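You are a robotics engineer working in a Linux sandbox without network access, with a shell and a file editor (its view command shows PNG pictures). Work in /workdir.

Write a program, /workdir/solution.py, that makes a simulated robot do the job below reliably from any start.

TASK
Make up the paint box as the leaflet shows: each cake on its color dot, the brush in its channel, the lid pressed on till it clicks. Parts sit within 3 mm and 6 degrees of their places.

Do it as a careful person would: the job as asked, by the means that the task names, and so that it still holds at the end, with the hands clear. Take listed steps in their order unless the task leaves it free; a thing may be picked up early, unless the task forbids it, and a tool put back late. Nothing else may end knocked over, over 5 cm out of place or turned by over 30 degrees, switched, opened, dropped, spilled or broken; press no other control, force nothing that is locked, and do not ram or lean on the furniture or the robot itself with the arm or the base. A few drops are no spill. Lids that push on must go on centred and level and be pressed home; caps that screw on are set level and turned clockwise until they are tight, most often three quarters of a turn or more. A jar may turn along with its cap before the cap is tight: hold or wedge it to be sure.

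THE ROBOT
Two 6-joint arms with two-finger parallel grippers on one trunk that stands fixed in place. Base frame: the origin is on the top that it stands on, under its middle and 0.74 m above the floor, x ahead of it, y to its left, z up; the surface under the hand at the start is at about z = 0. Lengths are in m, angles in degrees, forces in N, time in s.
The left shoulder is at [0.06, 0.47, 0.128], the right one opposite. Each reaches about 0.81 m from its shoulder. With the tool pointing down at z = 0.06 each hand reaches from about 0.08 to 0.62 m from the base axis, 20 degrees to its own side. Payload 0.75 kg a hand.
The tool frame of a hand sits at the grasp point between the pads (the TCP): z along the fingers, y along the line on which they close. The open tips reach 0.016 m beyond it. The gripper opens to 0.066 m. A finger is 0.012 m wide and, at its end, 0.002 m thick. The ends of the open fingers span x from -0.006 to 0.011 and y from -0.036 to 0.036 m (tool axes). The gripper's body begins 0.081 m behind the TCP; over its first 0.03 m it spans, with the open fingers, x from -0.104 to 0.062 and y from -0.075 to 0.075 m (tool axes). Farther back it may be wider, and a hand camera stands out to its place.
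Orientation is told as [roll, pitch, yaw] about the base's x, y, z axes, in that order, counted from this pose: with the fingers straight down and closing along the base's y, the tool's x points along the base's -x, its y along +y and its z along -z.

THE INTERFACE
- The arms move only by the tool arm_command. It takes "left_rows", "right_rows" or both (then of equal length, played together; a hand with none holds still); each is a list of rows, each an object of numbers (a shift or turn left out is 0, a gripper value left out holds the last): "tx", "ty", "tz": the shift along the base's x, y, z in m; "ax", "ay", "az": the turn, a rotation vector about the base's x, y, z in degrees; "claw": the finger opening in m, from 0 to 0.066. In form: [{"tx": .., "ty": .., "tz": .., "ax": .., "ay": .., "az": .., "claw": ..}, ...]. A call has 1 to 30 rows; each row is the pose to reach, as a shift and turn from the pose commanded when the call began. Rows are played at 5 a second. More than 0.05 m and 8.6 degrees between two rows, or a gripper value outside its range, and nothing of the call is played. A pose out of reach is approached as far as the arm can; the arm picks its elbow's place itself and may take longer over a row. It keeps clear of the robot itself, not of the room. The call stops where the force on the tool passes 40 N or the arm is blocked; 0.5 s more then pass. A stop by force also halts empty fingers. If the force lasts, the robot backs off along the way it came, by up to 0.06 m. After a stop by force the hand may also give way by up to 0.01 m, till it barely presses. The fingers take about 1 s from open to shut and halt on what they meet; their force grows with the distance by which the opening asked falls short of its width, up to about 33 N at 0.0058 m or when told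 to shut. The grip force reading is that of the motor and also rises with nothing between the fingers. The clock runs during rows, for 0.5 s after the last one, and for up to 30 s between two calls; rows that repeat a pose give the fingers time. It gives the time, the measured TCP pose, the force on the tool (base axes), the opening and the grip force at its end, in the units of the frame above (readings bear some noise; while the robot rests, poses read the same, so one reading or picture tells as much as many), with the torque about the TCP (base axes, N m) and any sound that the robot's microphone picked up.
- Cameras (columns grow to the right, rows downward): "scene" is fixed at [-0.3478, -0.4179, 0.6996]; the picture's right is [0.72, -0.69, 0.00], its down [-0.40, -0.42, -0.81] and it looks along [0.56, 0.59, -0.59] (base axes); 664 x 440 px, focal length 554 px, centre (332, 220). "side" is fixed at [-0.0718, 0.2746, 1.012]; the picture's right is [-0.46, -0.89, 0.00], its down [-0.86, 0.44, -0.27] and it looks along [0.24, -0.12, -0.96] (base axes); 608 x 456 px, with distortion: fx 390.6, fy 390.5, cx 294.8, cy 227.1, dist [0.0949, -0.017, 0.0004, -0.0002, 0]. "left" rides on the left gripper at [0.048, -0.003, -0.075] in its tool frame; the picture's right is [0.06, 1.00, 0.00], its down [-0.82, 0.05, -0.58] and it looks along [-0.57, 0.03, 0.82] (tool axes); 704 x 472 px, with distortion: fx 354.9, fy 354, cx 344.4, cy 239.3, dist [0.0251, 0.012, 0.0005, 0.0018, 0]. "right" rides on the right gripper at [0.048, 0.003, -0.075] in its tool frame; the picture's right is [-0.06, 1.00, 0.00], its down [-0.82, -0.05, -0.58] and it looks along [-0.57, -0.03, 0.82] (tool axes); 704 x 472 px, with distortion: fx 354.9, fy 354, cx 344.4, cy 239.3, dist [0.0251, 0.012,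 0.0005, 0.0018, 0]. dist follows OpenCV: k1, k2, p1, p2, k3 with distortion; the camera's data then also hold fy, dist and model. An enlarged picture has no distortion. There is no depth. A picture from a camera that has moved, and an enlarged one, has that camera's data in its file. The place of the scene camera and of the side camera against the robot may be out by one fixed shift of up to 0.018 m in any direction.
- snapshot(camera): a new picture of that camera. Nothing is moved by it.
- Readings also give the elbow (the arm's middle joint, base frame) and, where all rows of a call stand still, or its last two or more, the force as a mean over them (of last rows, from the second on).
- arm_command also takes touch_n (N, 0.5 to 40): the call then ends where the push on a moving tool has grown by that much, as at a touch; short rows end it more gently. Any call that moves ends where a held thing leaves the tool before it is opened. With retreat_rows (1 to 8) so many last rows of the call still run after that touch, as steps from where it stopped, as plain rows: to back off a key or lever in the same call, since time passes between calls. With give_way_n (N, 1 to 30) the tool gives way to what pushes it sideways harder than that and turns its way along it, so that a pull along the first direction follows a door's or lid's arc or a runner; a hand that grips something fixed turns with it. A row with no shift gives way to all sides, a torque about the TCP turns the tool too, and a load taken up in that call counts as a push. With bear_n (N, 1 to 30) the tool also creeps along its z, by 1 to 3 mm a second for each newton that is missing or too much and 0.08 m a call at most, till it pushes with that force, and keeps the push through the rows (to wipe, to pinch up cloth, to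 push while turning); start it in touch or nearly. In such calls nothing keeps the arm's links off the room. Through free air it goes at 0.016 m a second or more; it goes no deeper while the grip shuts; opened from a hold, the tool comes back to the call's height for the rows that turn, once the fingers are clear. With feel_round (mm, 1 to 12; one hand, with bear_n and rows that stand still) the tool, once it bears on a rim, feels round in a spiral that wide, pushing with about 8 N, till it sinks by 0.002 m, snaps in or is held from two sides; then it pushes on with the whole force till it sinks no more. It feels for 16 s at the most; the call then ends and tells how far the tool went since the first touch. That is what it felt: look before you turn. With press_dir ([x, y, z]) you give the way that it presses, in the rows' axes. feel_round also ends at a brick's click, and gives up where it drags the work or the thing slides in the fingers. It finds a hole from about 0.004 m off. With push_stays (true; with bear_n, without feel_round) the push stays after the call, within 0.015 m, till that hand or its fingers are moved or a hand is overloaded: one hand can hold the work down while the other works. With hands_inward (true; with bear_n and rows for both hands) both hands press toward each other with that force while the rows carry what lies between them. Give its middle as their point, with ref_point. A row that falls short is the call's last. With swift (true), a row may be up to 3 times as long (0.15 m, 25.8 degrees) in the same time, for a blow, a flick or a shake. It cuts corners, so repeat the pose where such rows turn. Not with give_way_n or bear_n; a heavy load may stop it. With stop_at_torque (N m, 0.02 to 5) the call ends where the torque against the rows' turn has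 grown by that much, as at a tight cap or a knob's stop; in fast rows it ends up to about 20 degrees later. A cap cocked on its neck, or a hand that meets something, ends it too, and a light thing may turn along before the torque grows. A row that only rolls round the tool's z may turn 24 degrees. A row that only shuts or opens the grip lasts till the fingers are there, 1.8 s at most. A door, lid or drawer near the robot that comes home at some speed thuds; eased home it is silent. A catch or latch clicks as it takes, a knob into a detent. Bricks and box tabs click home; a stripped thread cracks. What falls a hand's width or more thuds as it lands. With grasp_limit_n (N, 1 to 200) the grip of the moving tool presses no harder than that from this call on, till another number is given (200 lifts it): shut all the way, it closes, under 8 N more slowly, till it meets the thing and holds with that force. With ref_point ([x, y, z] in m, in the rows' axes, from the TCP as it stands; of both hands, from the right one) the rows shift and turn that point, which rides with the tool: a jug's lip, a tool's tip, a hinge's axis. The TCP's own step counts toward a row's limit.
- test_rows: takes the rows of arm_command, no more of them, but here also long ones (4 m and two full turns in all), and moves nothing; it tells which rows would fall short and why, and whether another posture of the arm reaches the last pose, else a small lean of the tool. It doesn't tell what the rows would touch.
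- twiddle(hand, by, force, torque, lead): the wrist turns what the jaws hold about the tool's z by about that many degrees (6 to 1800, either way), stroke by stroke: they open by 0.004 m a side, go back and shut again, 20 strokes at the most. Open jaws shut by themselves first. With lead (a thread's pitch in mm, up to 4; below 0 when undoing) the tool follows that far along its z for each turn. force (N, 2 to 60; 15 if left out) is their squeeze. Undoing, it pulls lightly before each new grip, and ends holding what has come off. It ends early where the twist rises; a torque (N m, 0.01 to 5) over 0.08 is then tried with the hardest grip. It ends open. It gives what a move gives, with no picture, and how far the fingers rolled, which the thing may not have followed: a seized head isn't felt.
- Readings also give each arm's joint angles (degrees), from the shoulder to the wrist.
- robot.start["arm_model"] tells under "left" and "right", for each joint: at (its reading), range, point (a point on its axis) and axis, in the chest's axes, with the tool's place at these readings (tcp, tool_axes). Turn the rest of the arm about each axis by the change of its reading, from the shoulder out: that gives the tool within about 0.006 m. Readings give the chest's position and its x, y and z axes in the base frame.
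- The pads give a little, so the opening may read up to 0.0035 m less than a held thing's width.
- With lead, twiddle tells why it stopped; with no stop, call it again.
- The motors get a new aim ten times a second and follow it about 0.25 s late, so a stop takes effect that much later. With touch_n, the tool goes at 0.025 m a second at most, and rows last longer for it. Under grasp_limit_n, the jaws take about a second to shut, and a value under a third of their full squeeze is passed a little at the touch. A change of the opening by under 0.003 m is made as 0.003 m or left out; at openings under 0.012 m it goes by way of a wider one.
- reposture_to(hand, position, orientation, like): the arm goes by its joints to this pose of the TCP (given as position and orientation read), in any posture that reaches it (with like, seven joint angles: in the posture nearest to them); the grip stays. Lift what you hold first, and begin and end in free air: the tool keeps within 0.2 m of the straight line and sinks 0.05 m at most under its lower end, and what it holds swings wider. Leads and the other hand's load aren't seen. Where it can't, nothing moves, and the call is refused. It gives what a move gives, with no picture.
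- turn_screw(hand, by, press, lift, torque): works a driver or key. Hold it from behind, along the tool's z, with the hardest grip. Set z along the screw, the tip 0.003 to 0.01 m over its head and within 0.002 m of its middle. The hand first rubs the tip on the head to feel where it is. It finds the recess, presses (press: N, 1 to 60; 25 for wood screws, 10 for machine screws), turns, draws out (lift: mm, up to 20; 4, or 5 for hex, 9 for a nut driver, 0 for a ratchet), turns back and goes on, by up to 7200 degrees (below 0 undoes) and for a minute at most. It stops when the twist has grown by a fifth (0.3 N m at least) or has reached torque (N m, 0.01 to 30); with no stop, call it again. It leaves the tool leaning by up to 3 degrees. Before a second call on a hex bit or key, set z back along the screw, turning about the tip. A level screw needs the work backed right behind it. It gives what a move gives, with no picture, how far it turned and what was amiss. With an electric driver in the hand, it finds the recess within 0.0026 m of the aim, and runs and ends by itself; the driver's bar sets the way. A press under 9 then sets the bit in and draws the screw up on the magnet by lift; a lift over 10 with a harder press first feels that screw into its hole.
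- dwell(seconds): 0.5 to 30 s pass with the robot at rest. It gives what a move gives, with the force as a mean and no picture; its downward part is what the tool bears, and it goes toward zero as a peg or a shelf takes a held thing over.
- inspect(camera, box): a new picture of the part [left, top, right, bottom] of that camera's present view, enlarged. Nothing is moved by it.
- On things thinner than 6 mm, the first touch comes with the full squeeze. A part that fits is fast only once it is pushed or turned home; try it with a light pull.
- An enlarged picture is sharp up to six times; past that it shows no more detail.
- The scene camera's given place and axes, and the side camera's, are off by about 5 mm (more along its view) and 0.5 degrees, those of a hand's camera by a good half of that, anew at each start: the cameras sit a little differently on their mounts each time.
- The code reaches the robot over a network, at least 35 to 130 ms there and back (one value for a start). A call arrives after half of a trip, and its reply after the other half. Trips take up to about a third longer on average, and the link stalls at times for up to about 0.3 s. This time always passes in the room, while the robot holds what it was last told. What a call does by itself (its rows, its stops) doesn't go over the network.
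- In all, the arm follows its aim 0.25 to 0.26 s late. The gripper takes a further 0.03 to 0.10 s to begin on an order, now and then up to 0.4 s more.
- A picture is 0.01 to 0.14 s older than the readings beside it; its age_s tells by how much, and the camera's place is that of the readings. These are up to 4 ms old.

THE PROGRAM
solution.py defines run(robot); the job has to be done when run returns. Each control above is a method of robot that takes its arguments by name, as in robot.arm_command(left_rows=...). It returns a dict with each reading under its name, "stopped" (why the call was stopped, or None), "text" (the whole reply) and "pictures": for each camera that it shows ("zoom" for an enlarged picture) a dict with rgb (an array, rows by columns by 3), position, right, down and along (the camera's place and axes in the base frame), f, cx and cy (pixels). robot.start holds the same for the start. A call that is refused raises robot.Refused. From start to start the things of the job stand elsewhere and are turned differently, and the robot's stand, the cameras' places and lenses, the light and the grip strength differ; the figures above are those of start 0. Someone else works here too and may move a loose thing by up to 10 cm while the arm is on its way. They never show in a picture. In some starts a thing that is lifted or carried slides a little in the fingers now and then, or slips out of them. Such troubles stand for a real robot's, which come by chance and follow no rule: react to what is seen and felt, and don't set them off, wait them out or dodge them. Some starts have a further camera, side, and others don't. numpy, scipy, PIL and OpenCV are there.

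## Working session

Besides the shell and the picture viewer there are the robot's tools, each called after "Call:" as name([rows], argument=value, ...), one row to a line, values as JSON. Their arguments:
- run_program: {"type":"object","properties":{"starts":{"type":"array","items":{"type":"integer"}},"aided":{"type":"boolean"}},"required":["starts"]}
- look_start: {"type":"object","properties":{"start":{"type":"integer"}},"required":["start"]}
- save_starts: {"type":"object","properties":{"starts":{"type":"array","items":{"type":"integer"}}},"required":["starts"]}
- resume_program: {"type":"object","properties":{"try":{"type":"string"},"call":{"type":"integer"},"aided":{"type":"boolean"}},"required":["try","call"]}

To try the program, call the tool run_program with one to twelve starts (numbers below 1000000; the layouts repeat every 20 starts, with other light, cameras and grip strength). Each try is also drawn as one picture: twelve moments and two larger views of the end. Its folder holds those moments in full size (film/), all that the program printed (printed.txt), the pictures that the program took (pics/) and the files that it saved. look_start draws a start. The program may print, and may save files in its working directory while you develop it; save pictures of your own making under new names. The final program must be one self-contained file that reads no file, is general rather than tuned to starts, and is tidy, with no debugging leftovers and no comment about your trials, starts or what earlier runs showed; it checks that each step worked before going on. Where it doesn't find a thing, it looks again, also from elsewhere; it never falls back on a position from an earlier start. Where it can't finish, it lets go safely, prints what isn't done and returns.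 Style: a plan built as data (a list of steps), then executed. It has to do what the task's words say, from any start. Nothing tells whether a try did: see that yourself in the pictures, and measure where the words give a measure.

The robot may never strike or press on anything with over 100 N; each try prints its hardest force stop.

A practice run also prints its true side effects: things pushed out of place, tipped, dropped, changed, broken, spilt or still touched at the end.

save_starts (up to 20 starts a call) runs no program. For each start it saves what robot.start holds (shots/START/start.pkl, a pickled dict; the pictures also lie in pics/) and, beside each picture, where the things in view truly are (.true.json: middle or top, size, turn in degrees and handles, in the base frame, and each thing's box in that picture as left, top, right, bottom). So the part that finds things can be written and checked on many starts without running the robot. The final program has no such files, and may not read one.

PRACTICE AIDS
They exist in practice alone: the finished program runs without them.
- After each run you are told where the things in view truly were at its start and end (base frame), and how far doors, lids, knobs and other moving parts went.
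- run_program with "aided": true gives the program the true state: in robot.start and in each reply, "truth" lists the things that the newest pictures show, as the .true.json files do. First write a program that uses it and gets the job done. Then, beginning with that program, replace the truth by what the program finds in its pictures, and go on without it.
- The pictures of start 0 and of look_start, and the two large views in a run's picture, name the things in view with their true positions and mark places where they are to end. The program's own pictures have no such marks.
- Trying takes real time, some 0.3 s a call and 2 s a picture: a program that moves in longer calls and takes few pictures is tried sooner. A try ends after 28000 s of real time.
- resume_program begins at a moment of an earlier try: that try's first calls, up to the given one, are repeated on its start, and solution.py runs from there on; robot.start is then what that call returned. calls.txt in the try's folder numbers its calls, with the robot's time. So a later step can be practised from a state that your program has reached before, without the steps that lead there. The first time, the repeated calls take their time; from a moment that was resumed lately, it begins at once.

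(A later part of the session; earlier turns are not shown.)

View /workdir/v/scene0.png

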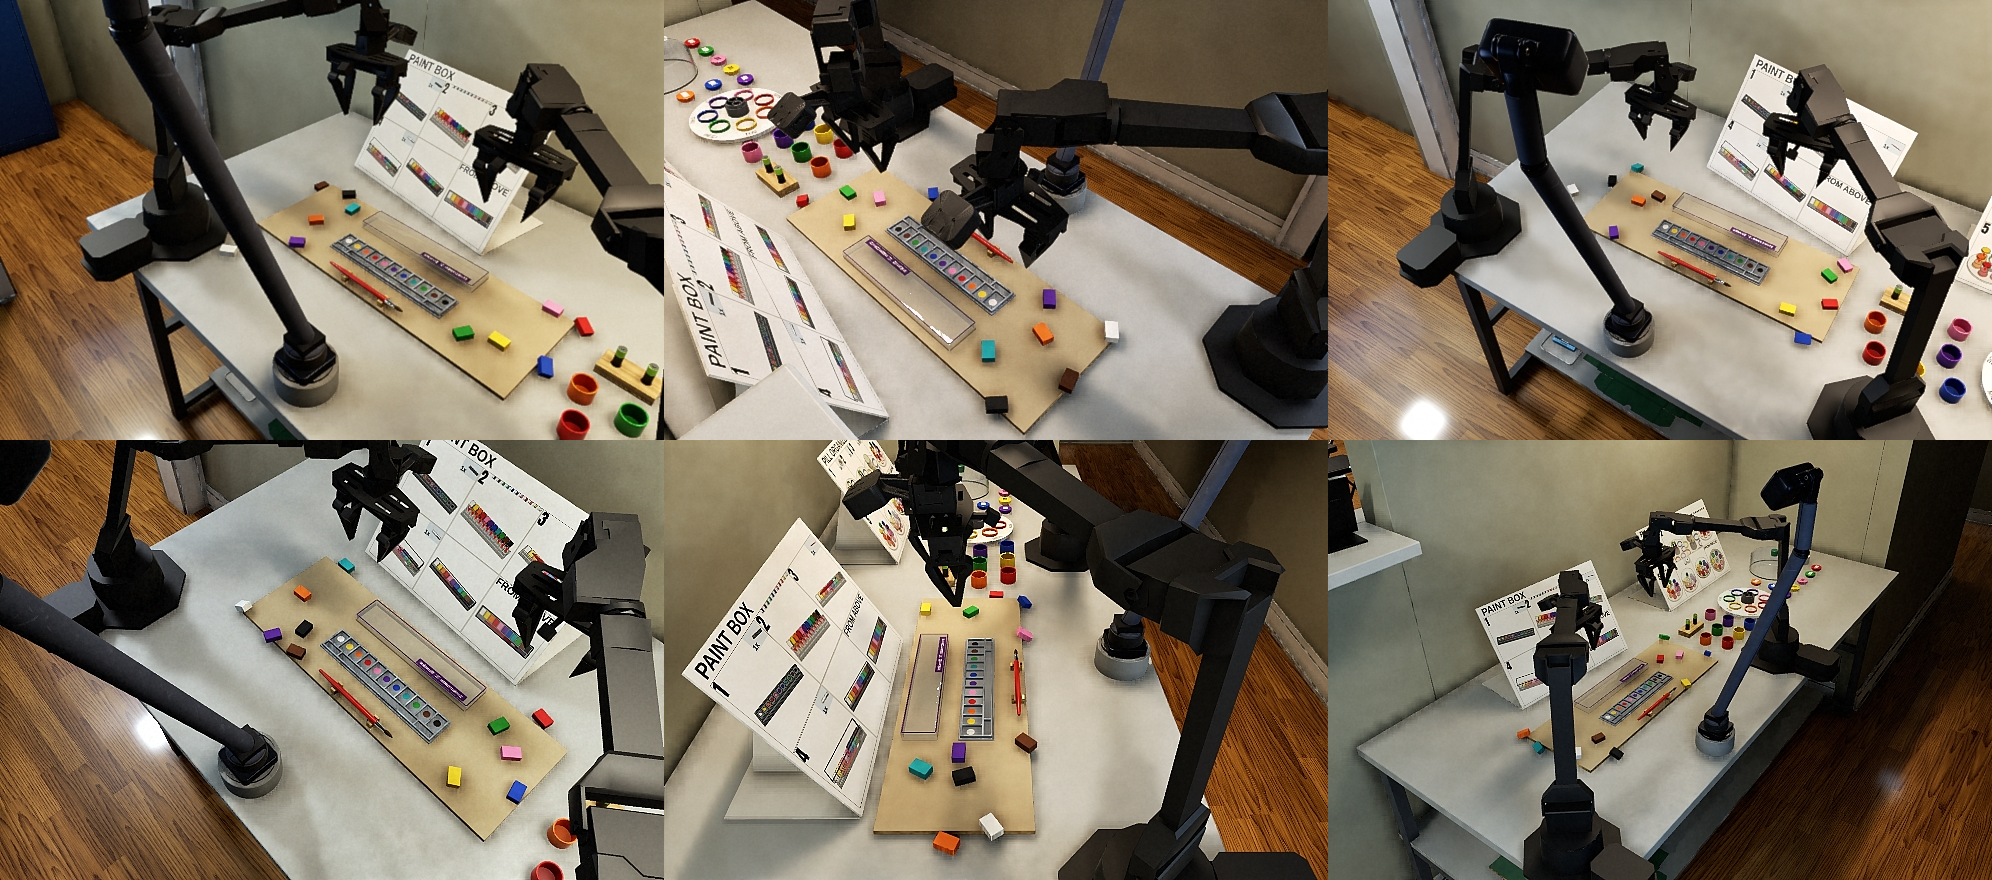

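View /workdir/v/left0.png

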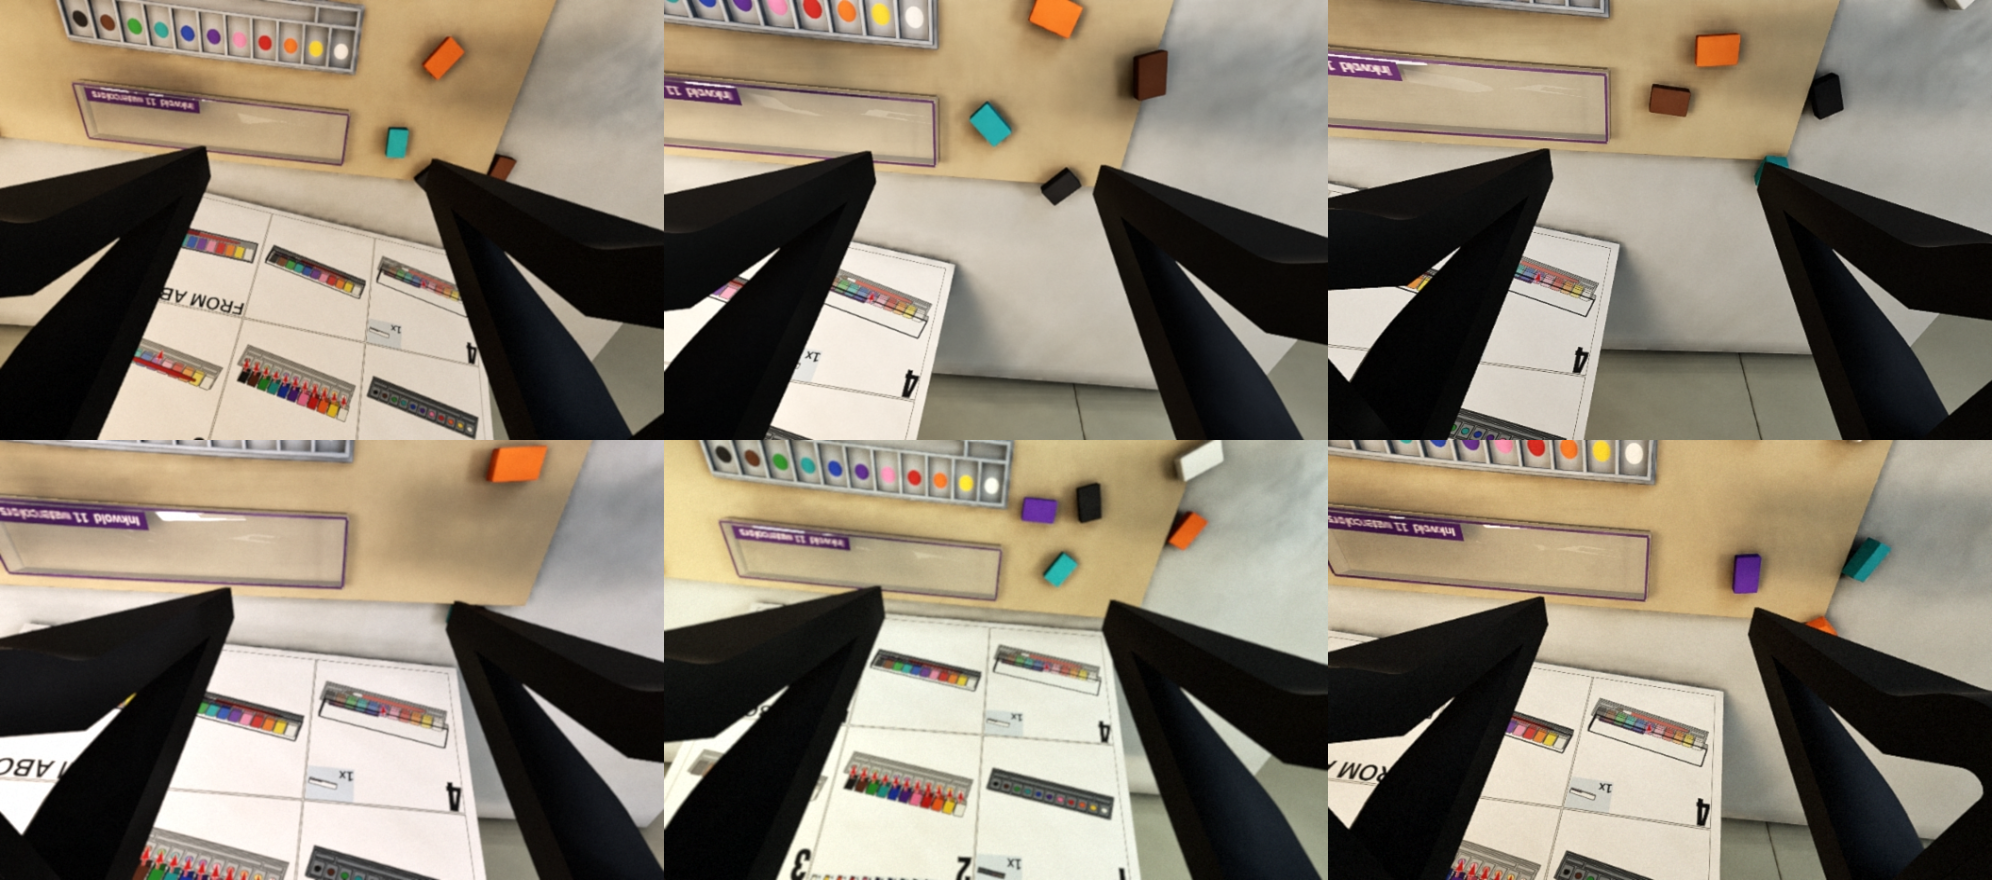

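```bash
cd /workdir; cat > solution.py <<'E'
import numpy as np
def run(robot):
    r=robot.inspect(camera='scene',box=[10,70,250,380])
    print(r['text']); print({k:(v if k!='rgb' else v.shape) for k,v in r['pictures']['zoom'].items()})
    for b in ([40,140,150,250],[90,110,200,220],[110,170,230,290],[60,220,190,350],[230,180,380,310],[290,185,370,250],[290,245,370,310]):
        r=robot.inspect(camera='scene',box=b)
        print({k:(v if k!='rgb' else v.shape) for k,v in r['pictures']['zoom'].items()})
    r=robot.snapshot(camera='left'); print(r['text'], r.keys(), r['pictures'].keys())
    r=robot.arm_command(left_rows=[dict(tx=-0.01*i,ty=-0.01*i,tz=-0.015*i) for i in range(1,11)])
    print(r['text'], r.keys(), r['pictures'].keys())
    print(r.get('truth'))
    r=robot.inspect(camera='left',box=[0,0,704,472])
    print({k:(v if k!='rgb' else v.shape) for k,v in r['pictures']['zoom'].items()})
    r=robot.inspect(camera='left',box=[200,0,500,250])
    print({k:(v if k!='rgb' else v.shape) for k,v in r['pictures']['zoom'].items()})
    r=robot.test_rows(left_rows=[dict(tx=0.1,ty=-0.3,tz=-0.1),dict(tx=0.1,ty=-0.5,tz=-0.1)])
    print(r)
    print(dir(robot))
E
```

```text
(no output)
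```

Call:
run_program(starts=[4], aided=true)

```text
start 4: the program ran to its end; ended at 4 s after 13 calls; force stops 0; side effects: none; picture: runs/002_start4/film.png
truly, at the start (base frame, m): paint cake middle [0.247, 0.368, 0.016], turned -146.0 degrees; paint cake middle [0.392, -0.173, 0.016], turned 1.0 degrees; paint cake middle [0.306, 0.387, 0.007], turned 67.0 degrees; paint cake middle [0.239, -0.245, 0.007], turned 84.0 degrees; paint cake middle [0.182, -0.081, 0.013], turned 90.0 degrees; paint cake middle [0.298, 0.237, 0.016], turned 180.0 degrees; paint cake middle [0.176, -0.209, 0.012], turned -149.0 degrees; paint cake middle [0.353, 0.269, 0.016], turned -120.0 degrees; paint cake middle [0.294, -0.162, 0.016], turned -44.0 degrees; paint cake middle [0.193, 0.217, 0.016], turned 46.0 degrees; paint cake middle [0.288, 0.283, 0.016], turned -71.0 degrees; paint brush middle [0.202, 0.07, 0.022], turned -90.0 degrees; paint case lid middle [0.363, 0.07, 0.018], turned -90.0 degrees; paint kit board middle [0.297, 0.07, 0.011], turned -90.0 degrees; paint case middle [0.272, 0.07, 0.013], turned -90.0 degrees; paint box leaflet middle [0.524, 0.135, 0.133], turned -90.0 degrees
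truly, at the end (base frame, m): paint cake middle [0.247, 0.368, 0.016], turned -146.0 degrees; paint cake middle [0.392, -0.173, 0.016], turned 1.0 degrees; paint cake middle [0.306, 0.387, 0.007], turned 67.0 degrees; paint cake middle [0.239, -0.245, 0.007], turned 84.0 degrees; paint cake middle [0.182, -0.081, 0.013], turned 90.0 degrees; paint cake middle [0.298, 0.237, 0.016], turned 180.0 degrees; paint cake middle [0.176, -0.209, 0.012], turned -149.0 degrees; paint cake middle [0.353, 0.269, 0.016], turned -120.0 degrees; paint cake middle [0.294, -0.162, 0.016], turned -44.0 degrees; paint cake middle [0.193, 0.217, 0.016], turned 46.0 degrees; paint cake middle [0.288, 0.283, 0.016], turned -71.0 degrees; paint brush middle [0.202, 0.07, 0.022], turned -90.0 degrees; paint case lid middle [0.363, 0.07, 0.018], turned -90.0 degrees; paint case middle [0.272, 0.07, 0.013], turned -90.0 degrees; paint kit board middle [0.297, 0.07, 0.011], turned -90.0 degrees; paint box leaflet middle [0.524, 0.135, 0.133], turned -90.0 degrees
_top_z': [0.009, 0.022]}, {'name': 'paint cake', 'centre': [0.306, 0.387, 0.007], 'size': [0.02, 0.031, 0.013], 'yaw': 67.0, 'tilt': 0, 'foot_top_z': [0.0, 0.013]}, {'name': 'paint cake', 'centre': [0.239, -0.245, 0.007], 'size': [0.02, 0.031, 0.013], 'yaw': 84.0, 'tilt': 0, 'foot_top_z': [0.0, 0.013]}, {'name': 'paint cake', 'centre': [0.182, -0.081, 0.013], 'size': [0.02, 0.031, 0.013], 'yaw': 90.0, 'tilt': 33, 'foot_top_z': [-0.001, 0.027]}, {'name': 'paint cake', 'centre': [0.298, 0.237, 0.016], 'size': [0.02, 0.031, 0.013], 'yaw': 180.0, 'tilt': 0, 'foot_top_z': [0.009, 0.022]}, {'name': 'paint cake', 'centre': [0.176, -0.209, 0.012], 'size': [0.02, 0.031, 0.013], 'yaw': -149.0, 'tilt': 28, 'foot_top_z': [-0.001, 0.024]}, {'name':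 'paint cake', 'centre': [0.353, 0.269, 0.016], 'size': [0.02, 0.031, 0.013], 'yaw': -120.0, 'tilt': 0, 'foot_top_z': [0.009, 0.022]}, {'name': 'paint cake', 'centre': [0.294, -0.162, 0.016], 'size': [0.02, 0.031, 0.013], 'yaw': -44.0, 'tilt': 0, 'foot_top_z': [0.009, 0.022]}, {'name': 'paint cake', 'centre': [0.193, 0.217, 0.016], 'size': [0.02, 0.031, 0.013], 'yaw': 46.0, 'tilt': 0, 'foot_top_z': [0.009, 0.022]}, {'name': 'paint cake', 'centre': [0.288, 0.283, 0.016], 'size': [0.02, 0.031, 0.013], 'yaw': -71.0, 'tilt': 0, 'foot_top_z': [0.009, 0.022]}, {'name': 'paint brush', 'centre': [0.202, 0.07, 0.022], 'size': [0.182, 0.009, 0.009], 'yaw': -90.0, 'tilt': 0, 'foot_top_z': [0.017, 0.026]}, {'name': 'paint case lid', 'centre': [0.363, 0.07, 0.018], 'size': [0.273, 0.058, 0.017], 'yaw': -90.0, 'tilt': 0, 'foot_top_z': [0.009, 0.026]}, {'name': 'paint case', 'centre': [0.272, 0.07, 0.013], 'size': [0.273, 0.058, 0.008], 'yaw': -90.0, 'tilt': 0, 'foot_top_z': [0.009, 0.017]}, {'name': 'paint kit board', 'centre': [0.297, 0.07, 0.011], 'size': [0.6, 0.22, 0.021], 'yaw': -90.0, 'tilt': 0, 'foot_top_z': [0.0, 0.021]}, {'name': 'paint box leaflet', 'centre': [0.524, 0.135, 0.133], 'size': [0.42, 0.193, 0.265], 'yaw': -90.0, 'tilt': 0, 'foot_top_z': [0.0, 0.265]}], 'pictures': {}}
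['Refused', '__class__', '__delattr__', '__dict__', '__dir__', '__doc__', '__eq__', '__firstlineno__', '__format__', '__ge__', '__getattr__', '__getattribute__', '__getstate__', '__gt__', '__hash__', '__init__', '__init_subclass__', '__le__', '__lt__', '__module__', '__ne__', '__new__', '__reduce__', '__reduce_ex__', '__repr__', '__setattr__', '__sizeof__', '__static_attributes__', '__str__', '__subclasshook__', '__weakref__', '_answer', '_n', 'start']
```

```bash
cd /workdir; ls -R runs/002_start4; cut -c1-700 runs/002_start4/printed.txt; cat runs/002_start4/calls.txt | cut -c1-300
```

```text
runs/002_start4:
calls.txt
film
film.png
pics
printed.txt
solution.py

runs/002_start4/film:
00_0s.png
01_0s.png
02_0s.png
03_0s.png
04_0s.png
05_0s.png
06_4s.png
07_4s.png
08_4s.png
09_4s.png
10_4s.png
11_4s.png

runs/002_start4/pics:
000_left.json
000_left.png
000_right.json
000_right.png
000_scene.json
000_scene.png
000_side.json
000_side.png
001_zoom.json
001_zoom.png
002_zoom.json
002_zoom.png
003_zoom.json
003_zoom.png
004_zoom.json
004_zoom.png
005_zoom.json
005_zoom.png
006_zoom.json
006_zoom.png
007_zoom.json
007_zoom.png
008_zoom.json
008_zoom.png
009_left.json
009_left.png
011_zoom.json
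011_zoom.png
012_zoom.json
012_zoom.png
1.42 times; it has an f, cx and cy of its own
{'position': array([0.2417, 0.7698, 0.605 ]), 'right': array([-0.9999,  0.0127,  0.    ]), 'down': array([ 0.008 ,  0.625 , -0.7806]), 'along': array([-0.0099, -0.7805, -0.625 ]), 'f': 724.3, 'cx': 471.2, 'cy': 212.9, 'age_s': 0.077, 'rgb': (440, 664, 3)}
{'position': array([0.2417, 0.7698, 0.605 ]), 'right': array([-0.9999,  0.0127,  0.    ]), 'down': array([ 0.008 ,  0.625 , -0.7806]), 'along': array([-0.0099, -0.7805, -0.625 ]), 'f': 2041.3, 'cx': 1280.0, 'cy': 320.0, 'age_s': 0.087, 'rgb': (440, 664, 3)}
{'position': array([0.2417, 0.7698, 0.605 ]), 'right': array([-0.9999,  0.0127,  0.    ]), 'down': array([ 0.008 ,  0.625 , -0.7806]), 'along': array([-0.0099, -0.7805, -0.625 ]), 'f': 2041.3, 'cx': 1080.0, 'cy': 440.0, 'age_s': 0.097, 'rgb': (440, 664, 3)}
{'position': array([0.2417, 0.7698, 0.605 ]), 'right': array([-0.9999,  0.0127,  0.    ]), 'down': array([ 0.008 ,  0.625 , -0.7806]), 'along': array([-0.0099, -0.7805, -0.625 ]), 'f': 1871.2, 'cx': 926.0, 'cy': 183.3, 'age_s': 0.097, 'rgb': (440, 664, 3)}
{'position': array([0.2417, 0.7698, 0.605 ]), 'right': array([-0.9999,  0.0127,  0.    ]), 'down': array([ 0.008 ,  0.625 , -0.7806]), 'along': array([-0.0099, -0.7805, -0.625 ]), 'f': 1727.2, 'cx': 1032.6, 'cy': 0.0, 'age_s': 0.073, 'rgb': (440, 664, 3)}
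{'position': array([0.2417, 0.7698, 0.605 ]), 'right': array([-0.9999,  0.0127,  0.    ]), 'down': array([ 0.008 ,  0.625 , -0.7806]), 'along': array([-0.0099, -0.7805, -0.625 ]), 'f': 1727.2, 'cx': 423.4, 'cy': 135.4, 'age_s': 0.073, 'rgb': (440, 664, 3)}
{'position': array([0.2417, 0.7698, 0.605 ]), 'right': array([-0.9999,  0.0127,  0.    ]), 'down': array([ 0.008 ,  0.625 , -0.7806]), 'along': array([-0.0099, -0.7805, -0.625 ]), 'f': 3454.5, 'cx': 345.5, 'cy': 236.9, 'age_s': 0.082, 'rgb': (440, 664, 3)}
{'position': array([0.2417, 0.7698, 0.605 ]), 'right': array([-0.9999,  0.0127,  0.    ]), 'down': array([ 0.008 ,  0.625 , -0.7806]), 'along': array([-0.0099, -0.7805, -0.625 ]), 'f': 3454.5, 'cx': 345.5, 'cy': -169.2, 'age_s': 0.092, 'rgb': (440, 664, 3)}
taken dict_keys(['stopped', 'text', 'taken', 'truth', 'pictures']) dict_keys(['left'])
time: 3.6
left_position: [0.1952, 0.0992, 0.1476]
left_orientation: [-0.1, 0.1, 0.0]
left_wrist_force: [0.9, -1.1, 1.9]
left_ft_torque: [0.06, 0.04, -0.02]
left_gripper_width: 0.0659
left_finger_force: 0.0
left_joint angles: [69.9, 8.3, 0.0, 94.9, 0.2, 76.7, 69.8]
left_elbow: [0.0949, 0.3739, 0.4159]
right_position: [0.3519, -0.0448, 0.2154]
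right_orientation: [-0.9, 0.3, 0.0]
right_wrist_force: [0.2, 0.6, -0.5]
right_ft_torque: [0.03, 0.0, 0.01]
right_gripper_width: 0.0659
right_finger_force: 0.1
right_joint angles: [55.6, 38.2, 0.0, 34.7, -0.2, 108.0, 55.5]
right_elbow: [0.191, -0.2778, 0.3269]
left joints allow a turn about the tool's z of: [240.0, -100.0]
chest position: [0.0003, -0.0001, 0.1279]
chest axes: [[1.0, 0.0, 0.0], [0.0, 1.0, 0.0], [0.0, 0.0, 1.0]] dict_keys(['stopped', 'text', 'time', 'left_position', 'left_orientation', 'left_wrist_force', 'left_ft_torque', 'left_gripper_width', 'left_finger_force', 'left_joint angles', 'left_elbow', 'right_position', 'right_orientation', 'right_wrist_force', 'right_ft_torque', 'right_gripper_width', 'right_finger_force', 'right_joint angles', 'right_elbow', "left joints allow a turn about the tool's z of", 'chest position', 'chest axes', 'truth', 'pictures']) dict_keys([])
[{'name': 'paint cake', 'centre': [0.247, 0.368, 0.016], 'size': [0.02, 0.031, 0.013], 'yaw': -146.0, 'tilt': 0, 'foot_top_z': [0.009, 0.022]}, {'name': 'paint cake', 'centre': [0.392, -0.173, 0.016], 'size': [0.02, 0.031, 0.013], 'yaw': 1.0, 'tilt': 0, 'foot_top_z': [0.009, 0.022]}, {'name': 'paint cake', 'centre': [0.306, 0.387, 0.007], 'size': [0.02, 0.031, 0.013], 'yaw': 67.0, 'tilt': 0, 'foot_top_z': [0.0, 0.013]}, {'name': 'paint cake', 'centre': [0.239, -0.245, 0.007], 'size': [0.02, 0.031, 0.013], 'yaw': 84.0, 'tilt': 0, 'foot_top_z': [0.0, 0.013]}, {'name': 'paint cake', 'centre': [0.182, -0.081, 0.013], 'size': [0.02, 0.031, 0.013], 'yaw': 90.0, 'tilt': 33, 'foot_top_z': [-0.001, 0
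{'position': array([0.1476, 0.0963, 0.2228]), 'right': array([-5.820e-02,  9.983e-01, -7.000e-04]), 'down': array([0.8177, 0.048 , 0.5737]), 'along': array([ 0.5728,  0.0328, -0.819 ]), 'f': 359.8, 'cx': 346.6, 'cy': 240.1, 'age_s': 0.093, 'rgb': (474, 704, 3)}
{'position': array([0.1476, 0.0963, 0.2227]), 'right': array([-5.820e-02,  9.983e-01, -9.000e-04]), 'down': array([0.8176, 0.0481, 0.5738]), 'along': array([ 0.5729,  0.0327, -0.819 ]), 'f': 678.7, 'cx': 342.0, 'cy': 452.9, 'age_s': 0.069, 'rgb': (474, 704, 3)}
{'stopped': None, 'text': 'left hand would fall short: row 1, 2 (row 1: the arm is stretched; short by 0.136 m and 0.0 degrees; no clear posture reaches the last pose from here)', 'left hand would fall short': 'row 1, 2 (row 1: the arm is stretched; short by 0.136 m and 0.0 degrees; no clear posture reaches the last pose from here)', 'truth': [{'name': 'paint cake', 'centre': [0.247, 0.368, 0.016], 'size': [0.02, 0.031, 0.013], 'yaw': -146.0, 'tilt': 0, 'foot_top_z': [0.009, 0.022]}, {'name': 'paint cake', 'centre': [0.392, -0.173, 0.016], 'size': [0.02, 0.031, 0.013], 'yaw': 1.0, 'tilt': 0, 'foot_top_z': [0.009, 0.022]}, {'name': 'paint cake', 'centre': [0.306, 0.387, 0.007], 'size': [0.02,
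['Refused', '__class__', '__delattr__', '__dict__', '__dir__', '__doc__', '__eq__', '__firstlineno__', '__format__', '__ge__', '__getattr__', '__getattribute__', '__getstate__', '__gt__', '__hash__', '__init__', '__init_subclass__', '__le__', '__lt__', '__module__', '__ne__', '__new__', '__reduce__', '__reduce_ex__', '__repr__', '__setattr__', '__sizeof__', '__static_attributes__', '__str__', '__subclasshook__', '__weakref__', '_answer', '_n', 'start']
1 0.1 s inspect
2 0.2 s inspect
3 0.3 s inspect
4 0.4 s inspect
5 0.5 s inspect
6 0.6 s inspect
7 0.7 s inspect
8 0.8 s inspect
9 0.9 s snapshot
10 3.6 s arm_command
11 3.7 s inspect
12 3.8 s inspect
13 3.9 s test_rows
```

```bash
cd /workdir; cat > mont.py <<'E'
import cv2,sys,numpy as np
def mont(files,out,cols=3,size=(664,440),label=True):
    ims=[]
    for f in files:
        im=cv2.imread(f) if isinstance(f,str) else f
        im=cv2.resize(im,size,interpolation=cv2.INTER_AREA if im.shape[1]>size[0] else cv2.INTER_CUBIC)
        if label and isinstance(f,str): cv2.putText(im,f.split('/')[-1][:-4],(3,14),0,0.5,(0,255,255),1)
        ims.append(im)
    while len(ims)%cols: ims.append(ims[0]*0)
    cv2.imwrite(out,np.vstack([np.hstack(ims[i:i+cols]) for i in range(0,len(ims),cols)]))
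if __name__=='__main__':
    cols=int(sys.argv[2]); w=int(sys.argv[3])
    mont(sys.argv[4:],sys.argv[1],cols,(w,w*2//3))
E
P=runs/002_start4/pics; python3 mont.py v/a.png 3 664 $P/00[2-5]_zoom.png $P/00[78]_zoom.png; python3 mont.py v/b.png 2 900 $P/01[12]_zoom.png
```

```text
(no output)
```

View /workdir/v/a.png

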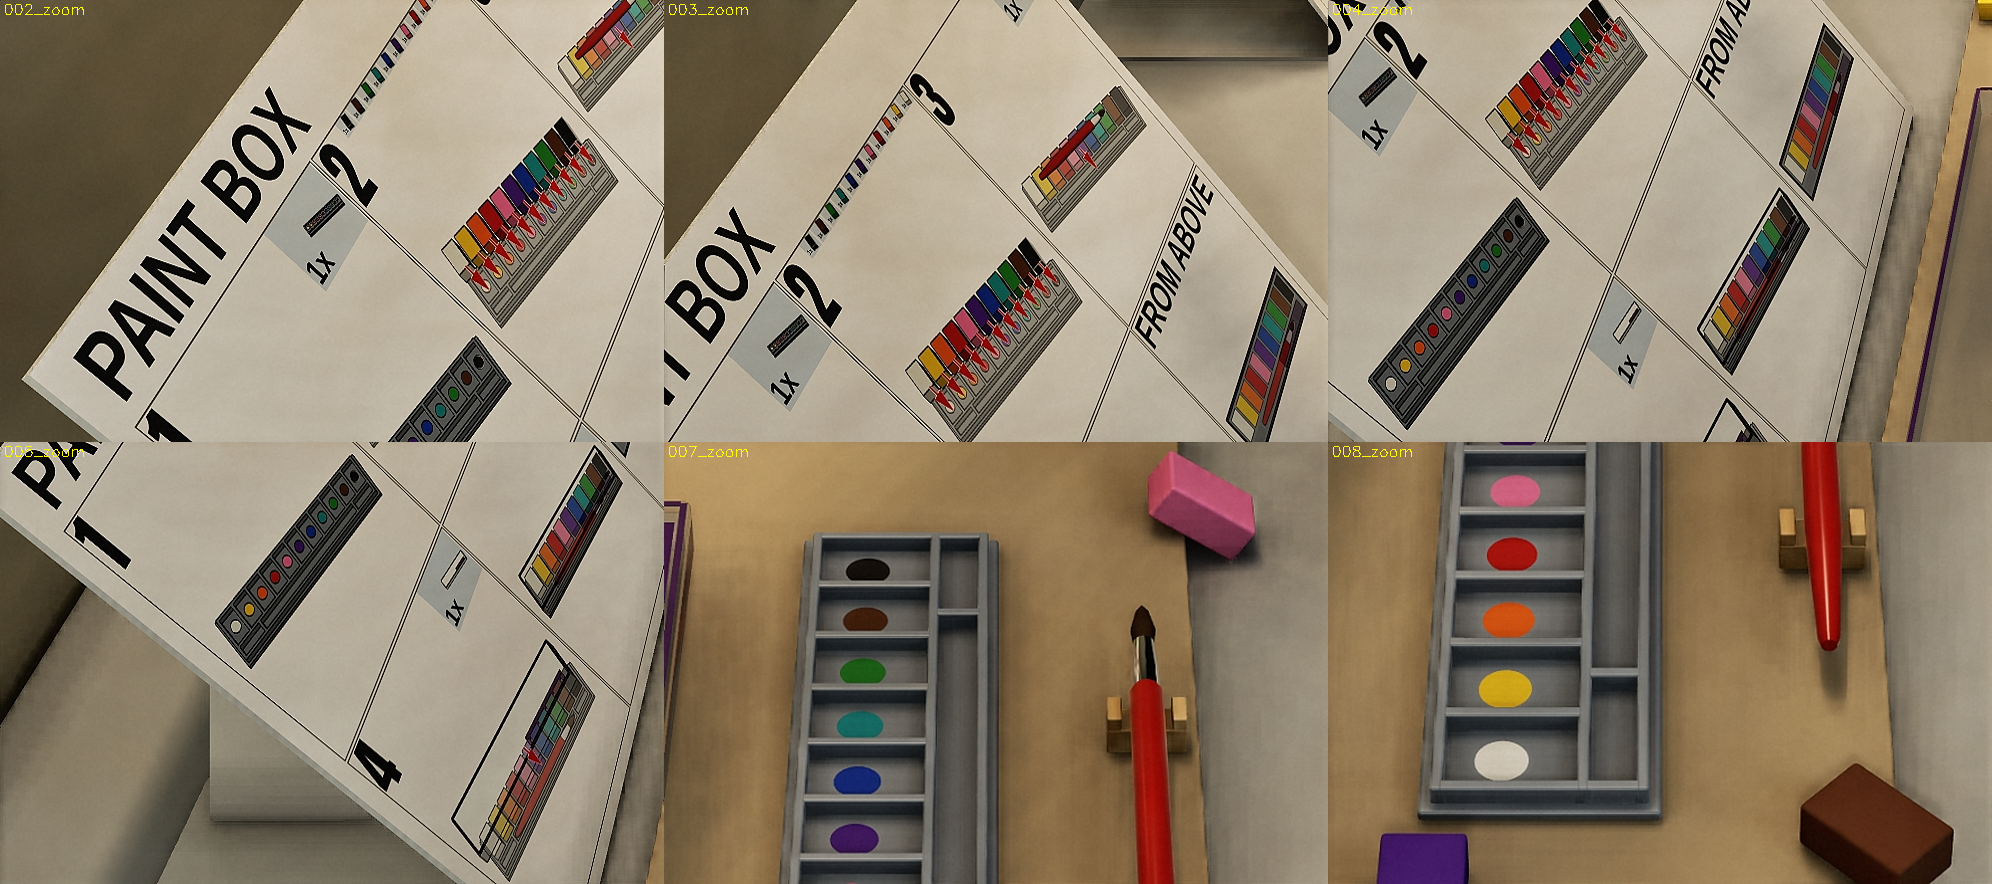

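View /workdir/v/b.png

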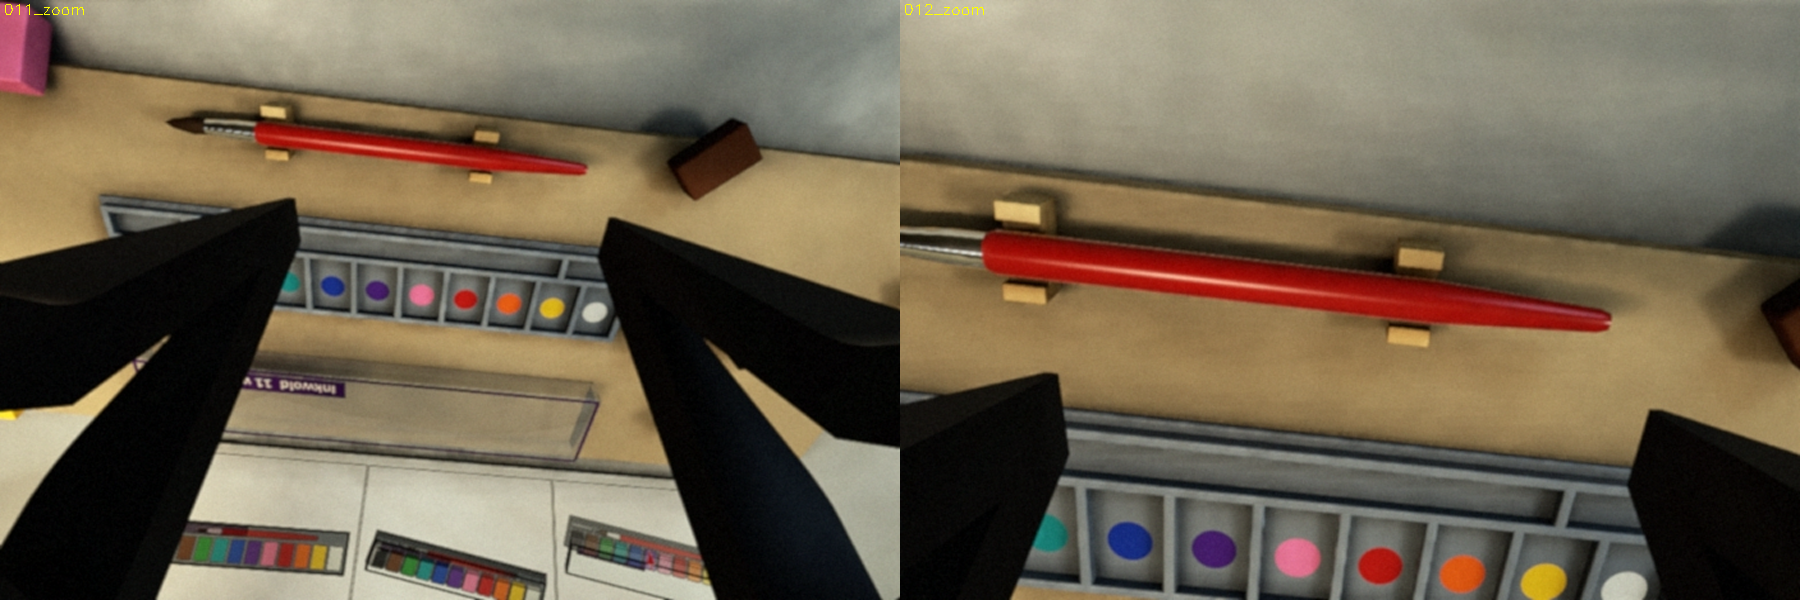

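```bash
cd /workdir; cat > base.py <<'E'
import numpy as np, pickle, math
from scipy.spatial.transform import Rotation as Rot
R0=np.diag([-1.,1,-1])
def rv(v): return Rot.from_rotvec(np.asarray(v,float),degrees=True).as_matrix()
def pose(r,h): return np.array(r[h+'_position']), Rot.from_euler('xyz',r[h+'_orientation'],degrees=True).as_matrix()@R0
class Rec:
    def __init__(s,robot): s.robot=robot; s.last=robot.start; s.log=[]; s.cmd={h:(np.array(robot.start[h+'_position']),R0.copy()) for h in('left','right')}
    def step(s,h,dp=(0,0,0),dr=(0,0,0),claw=None,hold=0,n=None,**kw):
        dp=np.array(dp,float); dr=np.array(dr,float)
        n=n or max(1,math.ceil(np.linalg.norm(dp)/0.035),math.ceil(np.linalg.norm(dr)/8))
        rows=[]
        for i in list(range(1,n+1))+[n]*hold:
            row=dict(zip(('tx','ty','tz','ax','ay','az'),map(float,np.r_[dp,dr]*i/n)))
            if claw is not None: row['claw']=claw
            rows.append(row)
        s.last=s.robot.arm_command(**{h+'_rows':rows},**kw)
        p,R=s.cmd[h]; s.cmd[h]=(p+dp,rv(dr)@R)
        s.log.append(dict(kind='move',h=h,cmd=s.cmd[h],r={k:v for k,v in s.last.items() if k!='truth'}))
        if s.last['stopped']: print('STOP',s.last['stopped'])
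        return s.last
    def go(s,h,p,R,**kw):
        p0,Rc=s.cmd[h]
        return s.step(h,np.array(p)-p0,Rot.from_matrix(R@Rc.T).as_rotvec(degrees=True),**kw)
    def pic(s,h,box=None,tag=''):
        r=s.robot.snapshot(camera=h) if box is None else s.robot.inspect(camera=h,box=box)
        p=list(r['pictures'].values())[0]
        s.log.append(dict(kind='pic',h=h,pic=p,tag=tag,r={k:v for k,v in s.last.items() if k not in('truth','pictures')},cmd=s.cmd.get(h),truth=r.get('truth')))
        return p
    def save(s): pickle.dump(dict(start=s.robot.start,log=s.log),open('log.pkl','wb'))
E
cat base.py > solution.py; cat >> solution.py <<'E'
def run(robot):
    c=Rec(robot); np.set_printoptions(precision=2,suppress=True,linewidth=200)
    def show(t,h):
        p,R=pose(c.last,h); pc,Rc=c.cmd[h]
        print(t,'cmd',pc*1000,'err',(p-pc)*1000,Rot.from_matrix(R@Rc.T).as_rotvec(degrees=True),'F',c.last[h+'_wrist_force'],'q',c.last[h+'_joint angles'],c.last['time'])
    c.go('right',[0.25,-0.32,0.2],R0)
    h='left'
    c.go(h,[0.278,0.1,0.1],rv([0,0,-90])@R0); show('go',h)
    print(c.last['text'])
    c.step(h,hold=3); show('hold',h)
    c.go(h,[0.278,0.1,0.06],rv([0,0,-90])@R0); show('go',h)
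    c.step(h,hold=3); show('hold',h)
    for ax in range(3):
        for d in [1]*8+[-1]*12+[1]*4:
            v=np.zeros(3); v[ax]=d*0.001; c.step(h,v); show('ax%d %+d'%(ax,d),h)
    for d in [1]*5+[-1]*8+[1]*3:
        c.step(h,dr=[0,0,d*0.5]); show('yaw %+d'%d,h)
    c.save()
E
```

```text
(no output)
```

Call:
run_program(starts=[4])

```text
start 4: the program ran to its end; ended at 80 s after 93 calls; force stops 0; side effects: none; picture: runs/003_start4/film.png
truly, at the start (base frame, m): paint cake middle [0.247, 0.368, 0.016], turned -146.0 degrees; paint cake middle [0.392, -0.173, 0.016], turned 1.0 degrees; paint cake middle [0.306, 0.387, 0.007], turned 67.0 degrees; paint cake middle [0.239, -0.245, 0.007], turned 84.0 degrees; paint cake middle [0.182, -0.081, 0.013], turned 90.0 degrees; paint cake middle [0.298, 0.237, 0.016], turned 180.0 degrees; paint cake middle [0.176, -0.209, 0.012], turned -149.0 degrees; paint cake middle [0.353, 0.269, 0.016], turned -120.0 degrees; paint cake middle [0.294, -0.162, 0.016], turned -44.0 degrees; paint cake middle [0.193, 0.217, 0.016], turned 46.0 degrees; paint cake middle [0.288, 0.283, 0.016], turned -71.0 degrees; paint brush middle [0.202, 0.07, 0.022], turned -90.0 degrees; paint case lid middle [0.363, 0.07, 0.018], turned -90.0 degrees; paint kit board middle [0.297, 0.07, 0.011], turned -90.0 degrees; paint case middle [0.272, 0.07, 0.013], turned -90.0 degrees; paint box leaflet middle [0.524, 0.135, 0.133], turned -90.0 degrees
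truly, at the end (base frame, m): paint cake middle [0.247, 0.368, 0.016], turned -146.0 degrees; paint cake middle [0.392, -0.173, 0.016], turned 1.0 degrees; paint cake middle [0.306, 0.387, 0.007], turned 67.0 degrees; paint cake middle [0.239, -0.245, 0.007], turned 84.0 degrees; paint cake middle [0.182, -0.081, 0.013], turned 90.0 degrees; paint cake middle [0.298, 0.237, 0.016], turned 180.0 degrees; paint cake middle [0.176, -0.209, 0.012], turned -149.0 degrees; paint cake middle [0.353, 0.269, 0.016], turned -120.0 degrees; paint cake middle [0.294, -0.162, 0.016], turned -44.0 degrees; paint cake middle [0.193, 0.217, 0.016], turned 46.0 degrees; paint cake middle [0.288, 0.283, 0.016], turned -71.0 degrees; paint brush middle [0.202, 0.07, 0.022], turned -90.0 degrees; paint case lid middle [0.363, 0.07, 0.018], turned -90.0 degrees; paint case middle [0.272, 0.07, 0.013], turned -90.0 degrees; paint kit board middle [0.297, 0.07, 0.011], turned -90.0 degrees; day cup middle [0.21, -0.324, 0.015], turned -90.0 degrees
] q [59.4, 20.3, 0.0, 95.7, 0.3, 65.0, -30.7] 65.4
ax2 +1 cmd [278. 100.  59.] err [-2.2  3.2 -1.4] [0.8  0.8  0.01] F [-0.8, 1.4, -1.2] q [59.4, 20.3, 0.0, 95.7, 0.3, 65.1, -30.7] 66.2
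ax2 +1 cmd [278. 100.  60.] err [-2.4  3.6 -2.3] [0.9  0.8  0.01] F [0.2, 0.8, 0.0] q [59.4, 20.3, 0.0, 95.7, 0.3, 65.3, -30.7] 67.0
yaw +1 cmd [278. 100.  60.] err [-2.4  3.6 -2.3] [ 0.9   0.81 -0.29] F [-0.1, 0.4, -0.6] q [59.4, 20.3, 0.0, 95.7, 0.3, 65.3, -30.5] 67.8
yaw +1 cmd [278. 100.  60.] err [-2.5  3.7 -2.3] [ 0.89  0.91 -0.49] F [0.3, -1.1, -0.3] q [59.4, 20.3, 0.0, 95.7, 0.3, 65.3, -30.2] 68.6
yaw +1 cmd [278. 100.  60.] err [-2.5  3.7 -2.4] [ 0.88  0.82 -0.19] F [0.0, 1.3, -0.7] q [59.4, 20.3, 0.0, 95.7, 0.3, 65.3, -29.4] 69.4
yaw +1 cmd [278. 100.  60.] err [-2.5  3.6 -2.3] [ 0.87  0.83 -0.39] F [-1.4, 2.6, -0.9] q [59.4, 20.3, 0.0, 95.7, 0.3, 65.3, -29.2] 70.2
yaw +1 cmd [278. 100.  60.] err [-2.4  3.6 -2.2] [ 0.87  0.84 -0.19] F [-0.5, 1.2, -1.0] q [59.4, 20.3, 0.0, 95.7, 0.3, 65.3, -28.4] 71.0
yaw -1 cmd [278. 100.  60.] err [-2.3  3.5 -2.2] [0.87 0.83 0.01] F [-1.7, 2.3, -0.3] q [59.4, 20.3, 0.0, 95.6, 0.3, 65.3, -28.8] 71.8
yaw -1 cmd [278. 100.  60.] err [-2.3  3.4 -2.1] [ 0.88  0.82 -0.09] F [-0.7, -0.1, 0.4] q [59.4, 20.3, 0.0, 95.6, 0.3, 65.3, -29.3] 72.6
yaw -1 cmd [278. 100.  60.] err [-2.2  3.5 -2.1] [0.89 0.82 0.11] F [0.2, -0.9, 0.0] q [59.4, 20.3, 0.0, 95.6, 0.3, 65.3, -29.7] 73.4
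yaw -1 cmd [278. 100.  60.] err [-2.3  3.5 -2.2] [0.89 0.91 0.01] F [-0.4, 0.4, -0.2] q [59.4, 20.3, 0.0, 95.6, 0.3, 65.3, -30.2] 74.2
yaw -1 cmd [278. 100.  60.] err [-2.2  3.5 -2.2] [0.9  0.9  0.01] F [-0.7, -0.7, -0.9] q [59.4, 20.3, 0.0, 95.6, 0.3, 65.3, -30.7] 75.0
yaw -1 cmd [278. 100.  60.] err [-2.2  3.5 -2.1] [0.91 0.89 0.21] F [-1.6, 1.3, -1.2] q [59.4, 20.3, 0.0, 95.6, 0.3, 65.3, -31.1] 75.8
yaw -1 cmd [278. 100.  60.] err [-2.1  3.5 -2.1] [0.91 0.89 0.21] F [-0.5, -0.1, 0.1] q [59.4, 20.3, 0.0, 95.6, 0.3, 65.3, -31.6] 76.6
yaw -1 cmd [278. 100.  60.] err [-2.1  3.5 -2.1] [0.92 0.88 0.31] F [0.8, -0.5, -0.6] q [59.4, 20.3, 0.0, 95.6, 0.3, 65.4, -32.0] 77.4
yaw +1 cmd [278. 100.  60.] err [-2.1  3.6 -2.2] [ 0.92  0.88 -0.19] F [0.5, -0.1, 0.6] q [59.4, 20.3, 0.0, 95.6, 0.3, 65.4, -32.0] 78.2
yaw +1 cmd [278. 100.  60.] err [-2.1  3.6 -2.2] [ 0.91  0.89 -0.59] F [0.0, 0.1, 0.7] q [59.4, 20.3, 0.0, 95.6, 0.3, 65.4, -31.9] 79.0
yaw +1 cmd [278. 100.  60.] err [-2.1  3.7 -2.2] [ 0.9   0.9  -0.29] F [0.8, 0.1, 0.3] q [59.4, 20.3, 0.0, 95.6, 0.3, 65.4, -31.1] 79.8
```

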